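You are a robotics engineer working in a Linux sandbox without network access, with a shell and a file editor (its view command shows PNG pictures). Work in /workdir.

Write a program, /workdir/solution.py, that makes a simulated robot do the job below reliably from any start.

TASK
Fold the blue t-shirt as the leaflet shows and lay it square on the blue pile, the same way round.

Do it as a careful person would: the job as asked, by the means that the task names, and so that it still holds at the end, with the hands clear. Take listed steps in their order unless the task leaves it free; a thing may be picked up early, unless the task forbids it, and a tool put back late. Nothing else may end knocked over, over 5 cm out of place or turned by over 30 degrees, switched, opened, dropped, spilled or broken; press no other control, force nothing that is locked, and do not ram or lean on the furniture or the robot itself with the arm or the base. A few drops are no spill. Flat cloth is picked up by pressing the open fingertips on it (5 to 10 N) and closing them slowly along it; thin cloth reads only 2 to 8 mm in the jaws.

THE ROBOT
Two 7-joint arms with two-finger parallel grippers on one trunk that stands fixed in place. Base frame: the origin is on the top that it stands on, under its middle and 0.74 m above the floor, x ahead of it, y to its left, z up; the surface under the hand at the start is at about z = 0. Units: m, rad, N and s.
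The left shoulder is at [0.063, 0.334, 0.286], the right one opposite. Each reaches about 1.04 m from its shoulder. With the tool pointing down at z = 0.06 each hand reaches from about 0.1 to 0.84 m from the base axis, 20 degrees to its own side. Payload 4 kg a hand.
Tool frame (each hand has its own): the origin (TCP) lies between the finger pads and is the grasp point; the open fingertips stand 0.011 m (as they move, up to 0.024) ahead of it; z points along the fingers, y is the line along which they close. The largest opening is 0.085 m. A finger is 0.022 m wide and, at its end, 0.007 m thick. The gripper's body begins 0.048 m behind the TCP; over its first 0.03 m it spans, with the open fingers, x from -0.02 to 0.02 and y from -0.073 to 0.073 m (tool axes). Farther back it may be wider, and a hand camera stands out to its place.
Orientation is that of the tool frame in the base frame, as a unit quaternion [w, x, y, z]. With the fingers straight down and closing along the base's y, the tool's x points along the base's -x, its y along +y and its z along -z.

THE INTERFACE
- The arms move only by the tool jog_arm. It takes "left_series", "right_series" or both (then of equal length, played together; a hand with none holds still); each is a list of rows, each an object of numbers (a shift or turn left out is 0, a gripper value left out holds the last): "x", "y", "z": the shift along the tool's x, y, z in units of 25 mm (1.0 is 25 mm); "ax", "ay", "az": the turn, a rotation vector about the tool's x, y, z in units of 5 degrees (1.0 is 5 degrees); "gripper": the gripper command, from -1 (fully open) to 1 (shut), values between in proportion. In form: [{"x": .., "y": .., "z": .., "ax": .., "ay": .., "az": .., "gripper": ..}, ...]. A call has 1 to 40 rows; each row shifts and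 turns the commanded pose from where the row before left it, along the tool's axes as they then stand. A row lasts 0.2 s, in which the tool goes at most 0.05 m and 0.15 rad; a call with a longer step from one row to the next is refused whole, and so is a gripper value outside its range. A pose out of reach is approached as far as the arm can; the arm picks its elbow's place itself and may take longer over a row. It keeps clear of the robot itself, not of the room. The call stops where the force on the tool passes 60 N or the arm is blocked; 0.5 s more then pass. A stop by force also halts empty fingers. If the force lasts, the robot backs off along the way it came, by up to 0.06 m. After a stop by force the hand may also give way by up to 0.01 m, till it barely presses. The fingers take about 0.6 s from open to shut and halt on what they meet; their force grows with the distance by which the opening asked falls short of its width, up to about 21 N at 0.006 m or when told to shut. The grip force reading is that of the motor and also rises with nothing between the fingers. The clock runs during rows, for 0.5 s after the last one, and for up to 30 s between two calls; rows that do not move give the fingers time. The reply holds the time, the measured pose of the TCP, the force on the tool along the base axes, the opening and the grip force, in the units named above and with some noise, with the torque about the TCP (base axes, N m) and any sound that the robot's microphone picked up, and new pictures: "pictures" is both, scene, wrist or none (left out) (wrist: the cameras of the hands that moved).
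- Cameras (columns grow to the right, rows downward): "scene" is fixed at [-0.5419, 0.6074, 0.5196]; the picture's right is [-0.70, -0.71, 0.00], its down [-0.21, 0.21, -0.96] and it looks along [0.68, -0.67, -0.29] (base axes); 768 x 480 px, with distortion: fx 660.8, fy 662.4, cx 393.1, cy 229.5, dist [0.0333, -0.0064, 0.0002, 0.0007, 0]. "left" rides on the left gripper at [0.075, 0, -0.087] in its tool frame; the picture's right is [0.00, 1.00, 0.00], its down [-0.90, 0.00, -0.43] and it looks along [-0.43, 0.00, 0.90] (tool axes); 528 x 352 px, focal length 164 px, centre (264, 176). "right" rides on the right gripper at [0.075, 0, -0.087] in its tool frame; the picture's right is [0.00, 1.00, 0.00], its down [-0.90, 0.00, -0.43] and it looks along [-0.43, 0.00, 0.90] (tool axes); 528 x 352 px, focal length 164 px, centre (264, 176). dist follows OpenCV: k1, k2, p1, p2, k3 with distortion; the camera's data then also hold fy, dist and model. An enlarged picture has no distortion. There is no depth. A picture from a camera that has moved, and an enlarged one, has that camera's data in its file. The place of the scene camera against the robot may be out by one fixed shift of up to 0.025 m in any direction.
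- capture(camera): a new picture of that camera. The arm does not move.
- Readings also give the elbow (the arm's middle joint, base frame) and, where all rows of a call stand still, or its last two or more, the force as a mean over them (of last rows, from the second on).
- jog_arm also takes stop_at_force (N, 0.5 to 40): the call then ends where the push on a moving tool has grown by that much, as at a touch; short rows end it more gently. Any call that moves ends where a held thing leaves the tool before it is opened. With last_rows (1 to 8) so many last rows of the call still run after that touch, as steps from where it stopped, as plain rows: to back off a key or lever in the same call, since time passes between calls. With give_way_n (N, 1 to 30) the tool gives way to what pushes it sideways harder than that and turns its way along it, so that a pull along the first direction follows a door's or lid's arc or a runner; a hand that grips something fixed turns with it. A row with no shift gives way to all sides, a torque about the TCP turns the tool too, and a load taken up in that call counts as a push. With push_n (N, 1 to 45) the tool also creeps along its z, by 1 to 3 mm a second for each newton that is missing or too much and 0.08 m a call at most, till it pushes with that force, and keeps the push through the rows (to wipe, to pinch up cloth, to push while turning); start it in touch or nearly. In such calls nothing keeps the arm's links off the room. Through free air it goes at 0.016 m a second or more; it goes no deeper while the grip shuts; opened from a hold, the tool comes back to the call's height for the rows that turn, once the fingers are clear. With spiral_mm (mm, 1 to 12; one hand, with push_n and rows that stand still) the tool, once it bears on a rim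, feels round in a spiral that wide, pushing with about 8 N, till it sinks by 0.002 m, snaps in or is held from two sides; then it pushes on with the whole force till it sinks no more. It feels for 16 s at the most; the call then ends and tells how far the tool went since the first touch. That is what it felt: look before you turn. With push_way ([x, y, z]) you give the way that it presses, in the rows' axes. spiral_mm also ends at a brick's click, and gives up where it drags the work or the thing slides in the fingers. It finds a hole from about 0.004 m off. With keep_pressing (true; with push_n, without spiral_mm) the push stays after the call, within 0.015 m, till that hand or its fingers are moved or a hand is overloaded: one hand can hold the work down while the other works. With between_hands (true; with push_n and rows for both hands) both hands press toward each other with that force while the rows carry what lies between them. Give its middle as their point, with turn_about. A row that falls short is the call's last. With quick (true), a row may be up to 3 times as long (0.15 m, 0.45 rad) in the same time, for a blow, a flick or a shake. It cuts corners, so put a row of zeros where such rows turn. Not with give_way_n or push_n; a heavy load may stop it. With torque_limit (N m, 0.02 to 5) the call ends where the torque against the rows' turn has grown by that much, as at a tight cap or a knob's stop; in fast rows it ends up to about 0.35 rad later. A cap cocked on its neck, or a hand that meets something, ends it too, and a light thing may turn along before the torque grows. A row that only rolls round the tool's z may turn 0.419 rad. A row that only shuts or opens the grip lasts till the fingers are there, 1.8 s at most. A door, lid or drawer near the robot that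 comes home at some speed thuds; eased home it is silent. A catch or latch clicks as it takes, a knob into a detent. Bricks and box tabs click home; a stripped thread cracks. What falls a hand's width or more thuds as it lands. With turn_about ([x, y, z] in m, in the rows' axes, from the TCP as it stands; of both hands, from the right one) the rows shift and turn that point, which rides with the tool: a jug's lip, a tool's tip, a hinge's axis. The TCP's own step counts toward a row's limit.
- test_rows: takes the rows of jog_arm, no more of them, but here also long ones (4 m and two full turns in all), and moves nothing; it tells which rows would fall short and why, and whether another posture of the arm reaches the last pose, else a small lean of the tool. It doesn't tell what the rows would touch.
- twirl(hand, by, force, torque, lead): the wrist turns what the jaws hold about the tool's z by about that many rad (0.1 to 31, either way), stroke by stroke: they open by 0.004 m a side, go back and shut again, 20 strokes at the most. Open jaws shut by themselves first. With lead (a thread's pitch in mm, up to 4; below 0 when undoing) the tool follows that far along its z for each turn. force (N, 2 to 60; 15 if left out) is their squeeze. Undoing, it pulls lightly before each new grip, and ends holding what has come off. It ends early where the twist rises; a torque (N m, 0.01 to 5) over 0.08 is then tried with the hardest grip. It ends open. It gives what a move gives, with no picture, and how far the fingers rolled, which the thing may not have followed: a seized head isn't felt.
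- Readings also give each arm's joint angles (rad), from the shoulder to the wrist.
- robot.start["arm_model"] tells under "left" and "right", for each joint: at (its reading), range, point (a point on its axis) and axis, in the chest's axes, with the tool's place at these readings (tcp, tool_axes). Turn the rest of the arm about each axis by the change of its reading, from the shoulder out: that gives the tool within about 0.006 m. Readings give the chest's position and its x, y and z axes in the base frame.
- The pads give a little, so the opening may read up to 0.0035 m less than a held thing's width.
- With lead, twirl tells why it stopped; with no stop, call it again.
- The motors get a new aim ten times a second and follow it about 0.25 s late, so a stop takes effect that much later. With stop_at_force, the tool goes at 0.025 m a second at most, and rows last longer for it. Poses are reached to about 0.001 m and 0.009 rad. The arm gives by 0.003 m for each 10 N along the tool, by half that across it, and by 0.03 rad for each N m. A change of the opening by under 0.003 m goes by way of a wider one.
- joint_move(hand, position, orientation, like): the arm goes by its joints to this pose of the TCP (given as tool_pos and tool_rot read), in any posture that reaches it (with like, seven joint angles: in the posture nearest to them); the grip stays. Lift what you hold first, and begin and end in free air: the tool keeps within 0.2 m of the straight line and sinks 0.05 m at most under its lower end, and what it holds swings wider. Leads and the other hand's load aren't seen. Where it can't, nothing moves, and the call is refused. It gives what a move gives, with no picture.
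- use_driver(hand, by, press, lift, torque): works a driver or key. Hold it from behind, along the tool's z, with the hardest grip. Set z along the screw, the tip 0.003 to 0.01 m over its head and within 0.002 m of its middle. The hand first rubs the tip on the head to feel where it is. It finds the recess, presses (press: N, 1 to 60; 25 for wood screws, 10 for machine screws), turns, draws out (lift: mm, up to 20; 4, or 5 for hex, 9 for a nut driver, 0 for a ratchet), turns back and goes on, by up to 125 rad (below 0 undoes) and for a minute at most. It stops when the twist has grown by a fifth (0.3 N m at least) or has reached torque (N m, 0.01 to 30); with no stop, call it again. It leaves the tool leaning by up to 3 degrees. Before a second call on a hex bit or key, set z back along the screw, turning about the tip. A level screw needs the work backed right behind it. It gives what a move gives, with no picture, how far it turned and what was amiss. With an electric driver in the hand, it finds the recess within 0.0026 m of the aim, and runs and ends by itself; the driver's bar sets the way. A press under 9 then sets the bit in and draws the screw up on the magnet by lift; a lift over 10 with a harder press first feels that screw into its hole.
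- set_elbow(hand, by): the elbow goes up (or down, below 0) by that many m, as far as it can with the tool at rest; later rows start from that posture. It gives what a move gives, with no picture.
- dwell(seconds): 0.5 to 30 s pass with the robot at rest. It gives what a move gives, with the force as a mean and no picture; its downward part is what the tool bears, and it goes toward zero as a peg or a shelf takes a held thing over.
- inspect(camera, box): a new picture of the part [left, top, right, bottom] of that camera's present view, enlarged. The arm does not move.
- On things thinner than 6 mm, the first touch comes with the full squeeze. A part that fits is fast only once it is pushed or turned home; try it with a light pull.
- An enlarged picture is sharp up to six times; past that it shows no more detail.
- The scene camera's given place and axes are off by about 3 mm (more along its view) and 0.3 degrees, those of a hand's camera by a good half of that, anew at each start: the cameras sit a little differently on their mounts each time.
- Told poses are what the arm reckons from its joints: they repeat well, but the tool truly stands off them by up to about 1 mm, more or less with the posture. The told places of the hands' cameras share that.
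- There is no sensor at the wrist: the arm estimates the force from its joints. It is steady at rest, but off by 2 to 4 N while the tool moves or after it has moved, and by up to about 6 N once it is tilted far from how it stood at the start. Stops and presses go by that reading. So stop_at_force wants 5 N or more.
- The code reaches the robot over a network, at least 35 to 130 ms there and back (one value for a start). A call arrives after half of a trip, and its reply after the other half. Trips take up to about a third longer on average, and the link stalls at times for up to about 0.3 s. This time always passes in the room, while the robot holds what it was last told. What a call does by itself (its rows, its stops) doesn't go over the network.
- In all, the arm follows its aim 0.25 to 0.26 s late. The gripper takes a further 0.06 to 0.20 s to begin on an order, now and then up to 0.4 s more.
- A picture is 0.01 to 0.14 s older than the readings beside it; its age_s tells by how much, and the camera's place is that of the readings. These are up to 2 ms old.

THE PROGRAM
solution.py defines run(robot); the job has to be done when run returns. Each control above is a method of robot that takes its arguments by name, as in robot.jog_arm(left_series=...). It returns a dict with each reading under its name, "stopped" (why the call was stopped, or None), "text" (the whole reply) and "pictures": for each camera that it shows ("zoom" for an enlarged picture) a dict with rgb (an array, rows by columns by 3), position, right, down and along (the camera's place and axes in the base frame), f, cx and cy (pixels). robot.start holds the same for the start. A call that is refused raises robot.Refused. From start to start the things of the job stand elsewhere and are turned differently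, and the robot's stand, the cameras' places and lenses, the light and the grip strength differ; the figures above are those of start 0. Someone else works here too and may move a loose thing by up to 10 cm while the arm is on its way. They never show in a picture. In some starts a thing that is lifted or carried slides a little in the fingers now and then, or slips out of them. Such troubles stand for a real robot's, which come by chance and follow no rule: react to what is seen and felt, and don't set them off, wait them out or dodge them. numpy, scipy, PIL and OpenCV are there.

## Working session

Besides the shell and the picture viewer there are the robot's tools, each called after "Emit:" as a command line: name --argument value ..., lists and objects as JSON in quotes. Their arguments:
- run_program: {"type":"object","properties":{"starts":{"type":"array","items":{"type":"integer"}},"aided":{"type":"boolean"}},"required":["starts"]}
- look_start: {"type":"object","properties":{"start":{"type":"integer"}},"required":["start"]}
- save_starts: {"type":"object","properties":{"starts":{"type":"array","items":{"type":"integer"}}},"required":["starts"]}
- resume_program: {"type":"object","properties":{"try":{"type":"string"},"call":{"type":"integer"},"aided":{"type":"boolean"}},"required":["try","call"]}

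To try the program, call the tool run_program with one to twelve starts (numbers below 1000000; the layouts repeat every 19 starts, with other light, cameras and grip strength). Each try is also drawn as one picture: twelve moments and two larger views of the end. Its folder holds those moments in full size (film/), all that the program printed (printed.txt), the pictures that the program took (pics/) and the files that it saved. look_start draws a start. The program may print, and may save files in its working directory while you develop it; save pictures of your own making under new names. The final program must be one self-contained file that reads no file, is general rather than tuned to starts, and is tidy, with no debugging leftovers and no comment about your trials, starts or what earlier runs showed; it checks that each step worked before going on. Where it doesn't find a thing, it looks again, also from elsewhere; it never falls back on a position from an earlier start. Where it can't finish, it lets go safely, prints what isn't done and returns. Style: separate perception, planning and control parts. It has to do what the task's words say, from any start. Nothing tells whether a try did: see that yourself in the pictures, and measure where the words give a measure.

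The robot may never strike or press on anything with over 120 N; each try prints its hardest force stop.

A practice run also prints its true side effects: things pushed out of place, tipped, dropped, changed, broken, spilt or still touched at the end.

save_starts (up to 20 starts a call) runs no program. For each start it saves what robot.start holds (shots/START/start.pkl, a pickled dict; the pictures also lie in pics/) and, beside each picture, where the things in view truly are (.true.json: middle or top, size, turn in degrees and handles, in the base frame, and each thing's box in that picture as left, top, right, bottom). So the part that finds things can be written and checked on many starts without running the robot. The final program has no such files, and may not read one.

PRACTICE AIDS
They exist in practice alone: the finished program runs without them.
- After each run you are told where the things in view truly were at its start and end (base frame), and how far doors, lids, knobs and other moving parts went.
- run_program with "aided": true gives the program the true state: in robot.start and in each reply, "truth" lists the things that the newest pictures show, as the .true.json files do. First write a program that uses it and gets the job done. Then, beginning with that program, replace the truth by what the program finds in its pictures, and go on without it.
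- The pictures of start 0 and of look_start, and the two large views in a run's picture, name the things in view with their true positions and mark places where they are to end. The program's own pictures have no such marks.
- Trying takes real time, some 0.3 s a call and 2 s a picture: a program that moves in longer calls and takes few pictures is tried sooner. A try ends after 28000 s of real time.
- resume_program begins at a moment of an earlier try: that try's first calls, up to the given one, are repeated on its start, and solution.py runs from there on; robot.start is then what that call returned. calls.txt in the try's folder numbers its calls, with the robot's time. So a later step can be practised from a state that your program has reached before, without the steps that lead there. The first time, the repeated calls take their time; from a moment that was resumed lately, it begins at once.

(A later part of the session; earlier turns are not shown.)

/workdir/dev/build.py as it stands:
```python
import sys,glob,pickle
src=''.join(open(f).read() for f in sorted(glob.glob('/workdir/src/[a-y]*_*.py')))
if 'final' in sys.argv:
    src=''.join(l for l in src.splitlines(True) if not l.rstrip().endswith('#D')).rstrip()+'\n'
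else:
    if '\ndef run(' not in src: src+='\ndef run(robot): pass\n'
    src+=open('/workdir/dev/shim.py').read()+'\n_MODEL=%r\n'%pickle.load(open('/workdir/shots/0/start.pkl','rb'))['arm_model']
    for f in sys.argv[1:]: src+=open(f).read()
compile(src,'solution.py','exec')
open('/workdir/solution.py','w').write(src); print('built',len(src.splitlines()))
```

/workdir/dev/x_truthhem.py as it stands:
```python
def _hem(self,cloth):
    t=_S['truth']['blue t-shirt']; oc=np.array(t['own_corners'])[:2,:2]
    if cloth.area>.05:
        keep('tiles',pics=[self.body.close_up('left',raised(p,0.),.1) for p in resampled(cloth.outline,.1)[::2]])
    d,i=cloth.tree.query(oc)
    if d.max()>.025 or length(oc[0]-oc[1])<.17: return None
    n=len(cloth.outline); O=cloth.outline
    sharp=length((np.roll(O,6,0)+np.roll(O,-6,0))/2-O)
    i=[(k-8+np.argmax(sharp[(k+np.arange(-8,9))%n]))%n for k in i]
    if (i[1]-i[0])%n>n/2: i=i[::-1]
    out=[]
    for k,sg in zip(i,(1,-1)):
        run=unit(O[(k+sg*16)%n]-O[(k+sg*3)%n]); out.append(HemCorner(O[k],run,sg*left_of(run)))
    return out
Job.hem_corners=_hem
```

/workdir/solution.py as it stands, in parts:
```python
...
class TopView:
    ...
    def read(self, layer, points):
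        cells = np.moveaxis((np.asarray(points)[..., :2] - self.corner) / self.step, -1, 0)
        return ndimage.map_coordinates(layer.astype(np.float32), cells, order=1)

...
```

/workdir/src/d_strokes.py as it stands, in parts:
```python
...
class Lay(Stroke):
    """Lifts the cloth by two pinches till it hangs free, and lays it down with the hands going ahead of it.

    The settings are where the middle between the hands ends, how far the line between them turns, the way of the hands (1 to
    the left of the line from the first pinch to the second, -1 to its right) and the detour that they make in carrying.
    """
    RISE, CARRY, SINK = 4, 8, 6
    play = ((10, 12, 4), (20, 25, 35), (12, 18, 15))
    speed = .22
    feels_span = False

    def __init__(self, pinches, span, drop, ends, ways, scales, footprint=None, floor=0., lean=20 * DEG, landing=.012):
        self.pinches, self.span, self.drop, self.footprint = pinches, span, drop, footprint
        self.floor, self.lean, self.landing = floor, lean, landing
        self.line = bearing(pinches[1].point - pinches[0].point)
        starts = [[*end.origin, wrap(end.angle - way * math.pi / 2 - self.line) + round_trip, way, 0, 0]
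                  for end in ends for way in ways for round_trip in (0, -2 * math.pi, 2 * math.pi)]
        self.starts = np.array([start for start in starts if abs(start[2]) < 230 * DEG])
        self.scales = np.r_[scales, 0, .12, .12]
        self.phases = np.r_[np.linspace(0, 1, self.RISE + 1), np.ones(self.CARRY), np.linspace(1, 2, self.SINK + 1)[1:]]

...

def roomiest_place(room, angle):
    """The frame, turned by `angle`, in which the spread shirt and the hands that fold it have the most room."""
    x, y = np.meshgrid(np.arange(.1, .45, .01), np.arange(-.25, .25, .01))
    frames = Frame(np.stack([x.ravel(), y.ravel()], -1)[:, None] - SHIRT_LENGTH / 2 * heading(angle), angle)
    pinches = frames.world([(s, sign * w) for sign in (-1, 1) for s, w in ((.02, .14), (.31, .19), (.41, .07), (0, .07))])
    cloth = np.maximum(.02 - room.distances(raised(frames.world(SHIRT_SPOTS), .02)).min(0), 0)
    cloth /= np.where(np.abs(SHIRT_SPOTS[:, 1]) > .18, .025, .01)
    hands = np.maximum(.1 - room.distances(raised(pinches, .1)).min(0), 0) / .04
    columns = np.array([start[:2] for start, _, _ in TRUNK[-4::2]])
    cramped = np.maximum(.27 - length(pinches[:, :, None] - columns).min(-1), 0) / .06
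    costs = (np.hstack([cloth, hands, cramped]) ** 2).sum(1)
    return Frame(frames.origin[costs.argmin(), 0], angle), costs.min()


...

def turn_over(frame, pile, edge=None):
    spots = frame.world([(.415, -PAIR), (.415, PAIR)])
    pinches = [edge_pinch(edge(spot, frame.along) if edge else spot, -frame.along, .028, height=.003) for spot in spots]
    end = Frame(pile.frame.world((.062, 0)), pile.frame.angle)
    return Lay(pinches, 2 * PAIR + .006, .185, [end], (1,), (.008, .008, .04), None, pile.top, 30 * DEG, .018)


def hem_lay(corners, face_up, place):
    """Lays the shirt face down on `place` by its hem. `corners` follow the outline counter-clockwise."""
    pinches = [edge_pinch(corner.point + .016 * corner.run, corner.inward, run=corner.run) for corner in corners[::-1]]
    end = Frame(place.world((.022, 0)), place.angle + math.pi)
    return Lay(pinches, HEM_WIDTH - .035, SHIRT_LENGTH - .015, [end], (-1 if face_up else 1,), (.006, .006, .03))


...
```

```bash
cd /workdir; python - <<'E'
f='src/d_strokes.py'; s=open(f).read()
s=s.replace("+ round_trip, way, 0, 0]\n","+ round_trip, way, *self.detour]\n").replace("    feels_span = False\n","    feels_span = False\n    detour = (0, 0)\n")
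a=s.index("def turn_over("); b=s.index("def hem_lay(")
s=s[:a]+s[a:b].replace("return Lay(","return TurnOver(")+s[b:]
s=s.replace('''def roomiest_place(''','''class TurnOver(Lay):
    """A lay onto the pile, on a way that passes well ahead of the trunk."""
    detour = (.11, 0)


def roomiest_place(''')
open(f,'w').write(s)
E
python dev/build.py dev/x_truthhem.py; python -m pyflakes solution.py 2>/dev/null | head
```

```text
built 1331
```

Emit:
run_program --starts '[20,24,26,27,30,34,35,47]' --aided true

```text
start 20: the program ran to its end; ended at 194 s after 68 calls; force stops 0; side effects: shirt is still touched; picture: runs/022_start20/film.png
truly, at the start (base frame, m): blue t-shirt middle [0.19, -0.152, 0.026], its own corners (two of the hem, then the upper outer ends) [[0.204, -0.139, 0.001], [0.137, -0.144, 0.001], [0.095, -0.148, 0.005], [0.285, -0.125, 0.001]], the middle of its top edge [0.087, -0.102, 0.001], 24% lying open; folded blue t-shirt middle [0.406, -0.399, 0.052], turned -58.0 degrees; folded blue t-shirt middle [0.42, -0.4, 0.031], turned -57.0 degrees; folded blue t-shirt middle [0.41, -0.397, 0.01], turned -60.0 degrees; leaflet middle [0.637, -0.228, 0.133], turned -44.0 degrees
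truly, at the end (base frame, m): blue t-shirt middle [0.199, 0.011, 0.011], its own corners (two of the hem, then the upper outer ends) [[0.047, 0.112, 0.017], [0.304, 0.21, 0.024], [0.398, -0.028, 0.003], [0.118, -0.139, 0.024]], the middle of its top edge [0.249, -0.175, 0.006], 66% lying open

start 24: the program ran to its end; ended at 253 s after 96 calls; force stops 0; side effects: none; picture: runs/022_start24/film.png
truly, at the start (base frame, m): blue t-shirt middle [0.215, -0.159, 0.026], its own corners (two of the hem, then the upper outer ends) [[0.23, -0.148, 0.001], [0.164, -0.141, 0.001], [0.122, -0.138, 0.005], [0.313, -0.149, 0.001]], the middle of its top edge [0.122, -0.091, 0.001], 24% lying open; folded blue t-shirt middle [0.399, -0.437, 0.052], turned -44.0 degrees; folded blue t-shirt middle [0.408, -0.428, 0.031], turned -43.0 degrees; folded blue t-shirt middle [0.4, -0.431, 0.01], turned -45.0 degrees; leaflet middle [0.679, -0.307, 0.133], turned -35.0 degrees
truly, at the end (base frame, m): blue t-shirt middle [0.269, -0.031, 0.007], its own corners (two of the hem, then the upper outer ends) [[0.109, 0.133, 0.011], [0.261, 0.164, 0.013], [0.369, -0.104, 0.02], [0.118, -0.182, 0.001]], the middle of its top edge [0.36, -0.213, 0.002], 68% lying open; folded blue t-shirt middle [0.399, -0.437, 0.052], turned -44.0 degrees; folded blue t-shirt middle [0.408, -0.428, 0.031], turned -43.0 degrees

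start 26: the program ran to its end; ended at 336 s after 147 calls; force stops 0; side effects: shirt is still touched; picture: runs/022_start26/film.png
truly, at the start (base frame, m): blue t-shirt middle [0.242, -0.038, 0.026], its own corners (two of the hem, then the upper outer ends) [[0.26, -0.043, 0.001], [0.22, 0.011, 0.001], [0.195, 0.044, 0.005], [0.315, -0.105, 0.001]], the middle of its top edge [0.23, 0.076, 0.001], 24% lying open; leaflet middle [0.466, -0.44, 0.133], turned -97.0 degrees; folded blue t-shirt middle [0.132, -0.539, 0.052], turned -75.0 degrees
truly, at the end (base frame, m): blue t-shirt middle [0.09, -0.574, 0.144], its own corners (two of the hem, then the upper outer ends) [[0.075, -0.523, 0.267], [0.116, -0.601, 0.208], [0.092, -0.547, 0.167], [0.163, -0.559, 0.063]], the middle of its top edge [0.074, -0.648, 0.252], 12% lying open; folded blue t-shirt middle [0.132, -0.539, 0.052], turned -75.0 degrees; folded blue t-shirt middle [0.143, -0.536, 0.031], turned -74.0 degrees; folded blue t-shirt middle [0.136, -0.53, 0.01], turned -76.0 degrees; leaflet middle [0.466, -0.44, 0.133], turned -97.0 degrees

start 27: the program ran to its end; ended at 139 s after 55 calls; force stops 0; side effects: none; picture: runs/022_start27/film.png
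truly, at the start (base frame, m): blue t-shirt middle [0.236, -0.145, 0.026], its own corners (two of the hem, then the upper outer ends) [[0.254, -0.14, 0.001], [0.192, -0.115, 0.001], [0.153, -0.1, 0.005], [0.333, -0.164, 0.001]], the middle of its top edge [0.166, -0.054, 0.001], 24% lying open; folded blue t-shirt middle [0.511, -0.522, 0.052], turned -33.0 degrees; folded blue t-shirt middle [0.516, -0.51, 0.031], turned -32.0 degrees; folded blue t-shirt middle [0.508, -0.511, 0.01], turned -35.0 degrees; leaflet middle [0.583, -0.173, 0.133], turned -47.0 degrees
truly, at the end (base frame, m): blue t-shirt middle [0.195, -0.184, 0.009], its own corners (two of the hem, then the upper outer ends) [[0.41, -0.171, 0.002], [0.372, -0.177, 0.024], [0.068, -0.113, 0.006], [0.181, -0.07, 0.001]], the middle of its top edge [0.026, -0.255, 0.002], 58% lying open; folded blue t-shirt middle [0.511, -0.522, 0.052], turned -33.0 degrees

start 30: the program ran to its end; ended at 334 s after 138 calls; force stops 0; side effects: none; picture: runs/022_start30/film.png
truly, at the start (base frame, m): blue t-shirt middle [0.193, -0.165, 0.026], its own corners (two of the hem, then the upper outer ends) [[0.21, -0.173, 0.001], [0.183, -0.112, 0.001], [0.165, -0.074, 0.005], [0.251, -0.245, 0.001]], the middle of its top edge [0.206, -0.05, 0.001], 24% lying open; leaflet middle [0.387, -0.605, 0.133], turned -89.0 degrees
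truly, at the end (base frame, m): blue t-shirt middle [0.297, 0.062, 0.014], its own corners (two of the hem, then the upper outer ends) [[0.255, 0.009, 0.025], [0.3, -0.036, 0.014], [0.28, 0.045, 0.018], [0.227, 0.063, 0.023]], the middle of its top edge [0.271, -0.056, 0.003], 28% lying open; leaflet middle [0.387, -0.605, 0.133], turned -89.0 degrees
truly, parts that move: order box lid flap turns from 90 (shut) to 0 (open) degrees: 0 at the start, 0 to 0 on the way, 0 at the end

start 34: the program ran to its end; ended at 136 s after 51 calls; force stops 0; side effects: shirt is still touched; picture: runs/022_start34/film.png
truly, at the start (base frame, m): blue t-shirt middle [0.223, -0.116, 0.026], its own corners (two of the hem, then the upper outer ends) [[0.239, -0.106, 0.001], [0.173, -0.099, 0.001], [0.131, -0.094, 0.005], [0.321, -0.108, 0.001]], the middle of its top edge [0.131, -0.047, 0.001], 24% lying open; folded blue t-shirt middle [0.391, -0.494, 0.052], turned -28.0 degrees; folded blue t-shirt middle [0.398, -0.485, 0.031], turned -27.0 degrees; folded blue t-shirt middle [0.389, -0.486, 0.01], turned -29.0 degrees; leaflet middle [0.718, -0.286, 0.133], turned -47.0 degrees
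truly, at the end (base frame, m): blue t-shirt middle [0.313, -0.102, 0.01], its own corners (two of the hem, then the upper outer ends) [[0.281, 0.116, 0.032], [0.515, -0.017, 0.095], [0.434, -0.268, 0.001], [0.08, -0.096, 0.003]], the middle of its top edge [0.213, -0.283, 0.002], 81% lying open; leaflet middle [0.718, -0.286, 0.133], turned -47.0 degrees

start 35: the program ran to its end; ended at 291 s after 118 calls; force stops 0; side effects: none; picture: runs/022_start35/film.png
truly, at the start (base frame, m): blue t-shirt middle [0.147, -0.173, 0.026], its own corners (two of the hem, then the upper outer ends) [[0.162, -0.162, 0.001], [0.095, -0.159, 0.001], [0.053, -0.158, 0.005], [0.244, -0.158, 0.001]], the middle of its top edge [0.05, -0.111, 0.001], 24% lying open; folded blue t-shirt middle [0.336, -0.474, 0.052], turned -39.0 degrees; folded blue t-shirt middle [0.341, -0.462, 0.031], turned -38.0 degrees; folded blue t-shirt middle [0.335, -0.465, 0.01], turned -40.0 degrees; leaflet middle [0.701, -0.332, 0.133], turned -36.0 degrees
truly, at the end (base frame, m): blue t-shirt middle [0.291, -0.496, 0.083], its own corners (two of the hem, then the upper outer ends) [[0.336, -0.405, 0.074], [0.388, -0.513, 0.064], [0.303, -0.566, 0.075], [0.283, -0.484, 0.087]], the middle of its top edge [0.386, -0.442, 0.064], 24% lying open; folded blue t-shirt middle [0.336, -0.474, 0.052], turned -39.0 degrees; folded blue t-shirt middle [0.341, -0.462, 0.031], turned -38.0 degrees; folded blue t-shirt middle [0.335, -0.465, 0.01], turned -40.0 degrees

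start 47: the program ran to its end; ended at 101 s after 36 calls; force stops 0; side effects: none; picture: runs/022_start47/film.png
truly, at the start (base frame, m): blue t-shirt middle [0.121, -0.162, 0.026], its own corners (two of the hem, then the upper outer ends) [[0.137, -0.152, 0.001], [0.071, -0.144, 0.001], [0.029, -0.139, 0.005], [0.22, -0.154, 0.001]], the middle of its top edge [0.029, -0.092, 0.001], 24% lying open; folded blue t-shirt middle [0.455, -0.523, 0.052], turned -60.0 degrees; folded blue t-shirt middle [0.467, -0.524, 0.031], turned -58.0 degrees; folded blue t-shirt middle [0.458, -0.521, 0.01], turned -61.0 degrees; leaflet middle [0.597, -0.17, 0.133], turned -36.0 degrees
truly, at the end (base frame, m): blue t-shirt middle [0.218, -0.142, 0.011], its own corners (two of the hem, then the upper outer ends) [[0.384, -0.097, 0.002], [0.281, 0.08, 0.002], [0.082, -0.033, 0.005], [0.313, -0.29, 0.001]], the middle of its top edge [0.082, -0.198, 0.035], 64% lying open; folded blue t-shirt middle [0.455, -0.523, 0.052], turned -60.0 degrees; folded blue t-shirt middle [0.467, -0.524, 0.031], turned -58.0 degrees
```

```bash
cd /workdir; for d in runs/022*; do echo == $d; grep -e CRASH -e REFUSED -e '|' -e PLAN -e fit $d/log.txt | sed 's/CRASH.*~ \(.*~.*~.*\)/CRASH \1/' | cut -c1-220; done
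```

```text
== runs/022_start20
[8 t47 r144] fit 312 [-0.036, 0.101] [0.164, 0.229, 0.241, 0.272] area 0.033 sun 0.0
[8 t47 r146] PLAN Shake cost 4.7 strain 0.03 [0.0, 1.0, 1.0] [0.282, -0.232, 0.201, -1.0, 0.017, 0.002] [[0, 5, 21], [0, 14, 26]]
[19 t77 r415] PLAN Shake cost 1.9 strain 0.03 [0.0, 1.0, 1.0] [0.304, -0.228, 0.252, -1.0, 0.003, 0.0] [[0, 0, 19], [0, 13, 23]]
[27 t100 r615] fit 254 [0.33, 0.09] [0.017, 0.046, 0.078, 0.093] area 0.096 sun 0.965
[34 t100 r625] PLAN Lay cost 3.1 strain 0.07 [0.0, 1.0, 0.0] [0.164, 0.18, -2.202, -1.0, 0.0, -0.002] [[0, 12, 3], [0, 3, 14]]
[52 t157 r1037] fit 117 [0.299, -0.183] [0.038, 0.08, 0.095, 0.124] area 0.081 sun 0.0
[58 t157 r1044] PLAN Lay cost 4.0 strain 0.06 [1.0, 0.0, 1.0] [0.164, 0.18, -0.014, 1.0, 0.004, 0.002] [[11, 10, 3], [0, 4, 14]]
[68 t194 r1304]    | the left upper arm leant on something, up to 135 N
[68 t194 r1304]    | hardest press of base, trunk or arm so far: 120 N
[68 t194 r1304]    | stops so far: 1
[68 t194 r1304]    | stopped in row 5 (left hand): the arm was blocked (upper arm on something outside); the commanded pose is now the measured one
[68 t194 r1304] CRASH File "solution.py", line 1038, in play ~ raise Trouble(self.reading['stopped'] or 'a hand fell short of its way') ~ <run_path>.Trouble: stopped in row 5 (left hand): the arm was blocked (upper arm o
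== runs/022_start24
[8 t48 r145] fit 231 [0.215, -0.059] [0.085, 0.225, 0.245, 0.259] area 0.034 sun 0.0
[8 t48 r147] PLAN Shake cost 5.2 strain 0.20 [1.0, 1.0, 1.0] [0.304, -0.22, 0.443, 1.0, 0.002, 0.001] [[0, 10, 22], [0, 15, 14]]
[19 t77 r430] PLAN Shake cost 2.1 strain 0.03 [1.0, 1.0, 1.0] [0.313, -0.223, 0.478, 1.0, 0.002, 0.0] [[0, 9, 19], [0, 11, 12]]
[28 t101 r633] fit 271 [0.272, 0.102] [0.008, 0.043, 0.075, 0.089] area 0.107 sun 0.903
[35 t101 r642] PLAN Lay cost 9.6 strain 0.16 [1.0, 0.0, 1.0] [0.221, 0.163, 3.532, -1.0, -0.073, 0.124] [[1, 10, 9], [1, 7, 19]]
[53 t162 r1017] fit 286 [0.216, 0.175] [0.004, 0.009, 0.022, 0.039] area 0.12 sun 0.0
[60 t162 r1025] PLAN Lay cost 1.4 strain 0.01 [1.0, 0.0, 1.0] [0.223, 0.156, 0.021, 1.0, 0.024, -0.019] [[1, 19, 10], [0, 0, 16]]
[79 t220 r1341] fit 290 [0.222, 0.17] [0.004, 0.013, 0.02, 0.033] area 0.127 sun 0.0
[80 t220 r1343] PLAN Fold cost 3.8 strain 0.08 [0.0, 1.0, 0.0] [] [[15, 12, 25], [0, 13, 18]]
[96 t253 r1509] fit 287 [0.228, 0.179] [0.002, 0.006, 0.013, 0.031]
[96 t253 r1510] PLAN Fold cost 2.4 strain 0.10 [1.0, 0.0, 1.0] [] [[4, 11, 22], [4, 15, 28]]
[96 t253 r1510] CRASH File "solution.py", line 1072, in travel ~ raise Trouble('the arms have no free way') ~ <run_path>.Trouble: the arms have no free way
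== runs/022_start26
[8 t53 r141] fit 197 [0.301, 0.019] [0.057, 0.235, 0.24, 0.25] area 0.034 sun 0.0
[8 t53 r143] PLAN Shake cost 1.6 strain 0.01 [1.0, 1.0, 0.0] [0.334, -0.075, 0.797, 1.0, 0.001, -0.0] [[0, 2, 22], [0, 42, 17]]
[19 t76 r393] PLAN Shake cost 1.4 strain 0.02 [1.0, 1.0, 0.0] [0.333, -0.076, 0.758, 1.0, 0.0, -0.0] [[0, 0, 20], [0, 39, 20]]
[28 t96 r568] fit 234 [0.467, 0.233] [0.009, 0.029, 0.069, 0.08] area 0.108 sun 0.849
[35 t96 r576] PLAN Lay cost 4.5 strain 0.08 [0.0, 1.0, 0.0] [0.437, 0.328, -2.628, -1.0, 0.02, 0.034] [[1, 10, 17], [2, 21, 4]]
[55 t150 r956] fit 253 [0.457, 0.35] [0.002, 0.014, 0.022, 0.033] area 0.12 sun 0.0
[62 t150 r963] PLAN Lay cost 9.6 strain 0.03 [1.0, 1.0, 1.0] [0.436, 0.329, 0.048, 1.0, 0.018, 0.001] [[15, 13, 22], [7, 29, 4]]
[83 t200 r1303] fit 254 [0.436, 0.343] [0.004, 0.01, 0.017, 0.047] area 0.114 sun 0.0
[86 t202 r1309] PLAN Fold cost 0.0 strain 0.00 [0.0, 0.0, 0.0] [] [[0, 12, 25], [0, 12, 25]]
[104 t236 r1485] fit 253 [0.446, 0.347] [0.005, 0.01, 0.015, 0.05]
[104 t236 r1486] PLAN Fold cost 0.1 strain 0.01 [0.0, 0.0, 1.0] [] [[3, 12, 25], [0, 12, 25]]
[121 t276 r1637] fit 256 [0.437, 0.352] [0.003, 0.011, 0.018, 0.033]
[121 t276 r1638] PLAN Fold cost 5.1 strain 0.03 [1.0, 1.0, 0.0] [] [[0, 15, 32], [12, 19, 27]]
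[138 t312 r1789] PLAN TurnOver cost 21.1 strain 0.40 [0.0, 0.0, 0.0] [0.203, -0.542, -0.769, 1.0, 0.137, -0.028] [[9, 45, 38], [9, 8, 30]]
[147 t336 r1960]    | left hand out of reach, approached as far as the arm can: row 26 (row 26: the arm would meet the other arm; short by 0.012 m and 0.017 rad)
[147 t336 r1960] CRASH File "solution.py", line 1038, in play ~ raise Trouble(self.reading['stopped'] or 'a hand fell short of its way') ~ <run_path>.Trouble: a hand fell short of its way
== runs/022_start27
[8 t50 r162] fit 217 [0.261, -0.045] [0.082, 0.226, 0.244, 0.257] area 0.034 sun 0.0
[8 t50 r164] PLAN Shake cost 5.0 strain 0.02 [1.0, 1.0, 1.0] [0.183, -0.255, 0.132, 1.0, -0.015, 0.011] [[8, 0, 16], [0, 10, 20]]
[19 t76 r414] PLAN Shake cost 4.5 strain 0.02 [1.0, 1.0, 1.0] [0.21, -0.26, 0.129, 1.0, -0.024, 0.014] [[8, 0, 11], [0, 10, 20]]
[28 t96 r603] fit 226 [0.377, 0.028] [0.014, 0.056, 0.064, 0.083] area 0.107 sun 1.014
[35 t96 r613] PLAN Shake cost 34.9 strain 0.43 [1.0, 0.0, 0.0] [0.205, -0.285, -0.629, 1.0, 0.039, 0.024] [[21, 42, 30], [40, 19, 20]]
[35 t96 r615] PLAN Shake cost 10.7 strain 0.04 [1.0, 0.0, 0.0] [0.191, -0.26, -0.856, 1.0, 0.035, -0.003] [[21, 42, 21], [0, 14, 20]]
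[47 t125 r835] PLAN Shake cost 16.8 strain 0.12 [1.0, 0.0, 0.0] [0.193, -0.26, -0.877, 1.0, 0.027, 0.014] [[21, 42, 19], [0, 17, 20]]
[52 t139 r968] REFUSED joint_move it found no way there; nothing moved
[52 t139 r968] REFUSED joint_move it found no way there; nothing moved
[52 t139 r968] REFUSED joint_move it found no way there; nothing moved
[52 t139 r968] CRASH File "solution.py", line 1051, in swing ~ raise Trouble(f'the {hand} arm cannot get there: {refusal}') from refusal ~ <run_path>.Trouble: the left arm cannot get there: it found no way there; nothing
== runs/022_start30
[8 t57 r176] fit 181 [0.266, -0.099] [0.074, 0.232, 0.247, 0.255] area 0.035 sun 0.0
[8 t57 r178] PLAN Shake cost 2.4 strain 0.02 [0.0, 1.0, 0.0] [0.267, -0.094, 0.951, -1.0, 0.001, 0.0] [[0, 2, 23], [9, 37, 20]]
[19 t80 r526] PLAN Shake cost 2.1 strain 0.02 [0.0, 1.0, 0.0] [0.261, -0.086, 0.939, -1.0, 0.0, -0.0] [[0, 0, 20], [9, 35, 20]]
[28 t101 r725] fit 226 [0.432, 0.194] [0.009, 0.032, 0.078, 0.088] area 0.104 sun 0.943
[35 t101 r734] PLAN Lay cost 2.3 strain 0.02 [0.0, 1.0, 0.0] [0.387, 0.315, -2.539, -1.0, 0.002, -0.002] [[0, 7, 20], [0, 8, 1]]
[54 t161 r1051] fit 252 [0.393, 0.334] [0.003, 0.012, 0.022, 0.034] area 0.124 sun 0.0
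[61 t161 r1059] PLAN Lay cost 8.6 strain 0.02 [1.0, 0.0, 0.0] [0.388, 0.315, -0.065, 1.0, 0.013, -0.003] [[3, 9, 19], [4, 37, 5]]
[81 t210 r1377] fit 249 [0.404, 0.346] [0.003, 0.007, 0.011, 0.019] area 0.136 sun 0.0
[83 t211 r1380] PLAN Fold cost 5.7 strain 0.10 [0.0, 1.0, 0.0] [] [[21, 12, 24], [0, 12, 25]]
[102 t254 r1562] fit 247 [0.406, 0.35] [0.003, 0.006, 0.012, 0.026]
[102 t254 r1562] PLAN Fold cost 1.0 strain 0.01 [0.0, 0.0, 1.0] [] [[12, 12, 25], [0, 12, 25]]
[120 t297 r1720] fit 250 [0.398, 0.352] [0.002, 0.006, 0.012, 0.02]
[120 t297 r1721] PLAN Fold cost 6.4 strain 0.04 [1.0, 1.0, 0.0] [] [[1, 16, 31], [5, 19, 19]]
[138 t334 r1913] PLAN TurnOver cost 73.0 strain 0.66 [0.0, 0.0, 0.0] [0.168, -0.608, -1.319, 1.0, 0.147, -0.084] [[11, 42, 39], [11, 4, 30]]
[138 t334 r1913] CRASH File "solution.py", line 1152, in take_hold ~ raise Trouble('the arms have no room for the next move') ~ <run_path>.Trouble: the arms have no room for the next move
== runs/022_start34
[11 t56 r169] fit 301 [0.051, 0.173] [0.166, 0.23, 0.243, 0.273] area 0.033 sun 0.0
[11 t56 r171] PLAN Shake cost 3.1 strain 0.04 [1.0, 1.0, 0.0] [0.209, -0.25, -0.276, 1.0, 0.008, 0.004] [[7, 3, 16], [0, 14, 13]]
[22 t81 r434] PLAN Shake cost 3.0 strain 0.03 [1.0, 1.0, 0.0] [0.232, -0.252, -0.328, 1.0, -0.0, 0.0] [[7, 0, 15], [0, 15, 14]]
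[31 t103 r637] fit 220 [0.446, 0.001] [0.007, 0.036, 0.073, 0.084] area 0.107 sun 0.869
[38 t103 r646] PLAN Lay cost 7.3 strain 0.21 [0.0, 1.0, 0.0] [0.415, 0.072, -2.616, -1.0, 0.006, 0.0] [[1, 30, 8], [5, 1, 16]]
[51 t136 r962] CRASH File "solution.py", line 1072, in travel ~ raise Trouble('the arms have no free way') ~ <run_path>.Trouble: the arms have no free way
== runs/022_start35
[11 t54 r158] fit 305 [-0.044, 0.102] [0.165, 0.23, 0.242, 0.272] area 0.033 sun 0.0
[11 t54 r160] PLAN Shake cost 5.3 strain 0.13 [0.0, 1.0, 0.0] [0.324, -0.237, -2.651, 1.0, 0.011, 0.011] [[3, 6, 17], [0, 6, 35]]
[20 t79 r442] PLAN Shake cost 2.4 strain 0.02 [0.0, 1.0, 0.0] [0.331, -0.242, -2.62, 1.0, 0.01, 0.002] [[3, 1, 12], [0, 6, 27]]
[28 t100 r668] fit 322 [0.113, 0.018] [0.004, 0.023, 0.039, 0.045] area 0.114 sun 0.0
[35 t100 r676] PLAN Lay cost 20.4 strain 0.53 [0.0, 1.0, 0.0] [0.26, 0.139, -0.706, 1.0, 0.023, -0.023] [[24, 14, 8], [3, 6, 12]]
[53 t143 r966] fit 279 [0.269, 0.163] [0.005, 0.011, 0.015, 0.024] area 0.126 sun 0.0
[55 t145 r969] PLAN Fold cost 4.0 strain 0.08 [0.0, 1.0, 0.0] [] [[17, 13, 24], [0, 13, 20]]
[71 t179 r1107] fit 279 [0.268, 0.167] [0.003, 0.009, 0.013, 0.026]
[71 t179 r1108] PLAN Fold cost 2.4 strain 0.02 [0.0, 1.0, 1.0] [] [[7, 13, 25], [17, 13, 25]]
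[88 t212 r1338] fit 280 [0.265, 0.17] [0.003, 0.005, 0.009, 0.024]
[88 t212 r1339] PLAN Fold cost 5.7 strain 0.05 [1.0, 1.0, 0.0] [] [[3, 17, 18], [6, 21, 39]]
[104 t248 r1549] PLAN TurnOver cost 2.1 strain 0.05 [0.0, 1.0, 0.0] [0.371, -0.426, -0.717, 1.0, 0.11, -0.0] [[7, 36, 31], [5, 1, 29]]
== runs/022_start47
[8 t47 r121] fit 301 [-0.053, 0.125] [0.165, 0.229, 0.241, 0.272] area 0.033 sun 0.0
[8 t47 r123] PLAN Shake cost 1.9 strain 0.02 [0.0, 0.0, 1.0] [0.171, -0.258, -0.168, -1.0, 0.002, -0.003] [[0, 1, 20], [3, 10, 20]]
[20 t78 r401] PLAN Shake cost 2.7 strain 0.02 [0.0, 0.0, 1.0] [0.179, -0.256, -0.184, -1.0, 0.0, -0.001] [[0, 0, 19], [3, 10, 20]]
[29 t100 r610] fit 220 [0.374, -0.009] [0.018, 0.058, 0.079, 0.088] area 0.094 sun 0.928
[36 t100 r618] PLAN Lay cost 131.9 strain 1.73 [0.0, 1.0, 1.0] [0.25, 0.122, -2.209, -1.0, -0.007, 0.025] [[0, 22, 6], [15, 18, 28]]
[36 t100 r618] CRASH File "solution.py", line 1152, in take_hold ~ raise Trouble('the arms have no room for the next move') ~ <run_path>.Trouble: the arms have no room for the next move
```

```bash
cd /workdir; ls; ls src dev; wc -l src/*
```

```text
dev
pics
runs
shots
solution.py
src
start0
dev:
build.py
core0.py
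e1.py
e2.py
e3.py
e4.py
e5.py
e6.py
e7.py
e8.py
e9.py
ex.py
kin.py
lay.py
lib0.py
mont.py
pl.py
shim.py
show.sh
t1.py
t2.py
t3.py
t4.py
t5.py
t6.py
top.py
tv.py
x_survey.py
x_truthhem.py

src:
a_geometry.py
b1_room.py
b2_shirt.py
b3_hem.py
c_arms.py
d_strokes.py
e_control.py
f_job.py
  118 src/a_geometry.py
  176 src/b1_room.py
   98 src/b2_shirt.py
    8 src/b3_hem.py
  190 src/c_arms.py
  360 src/d_strokes.py
  135 src/e_control.py
  177 src/f_job.py
 1262 total
```

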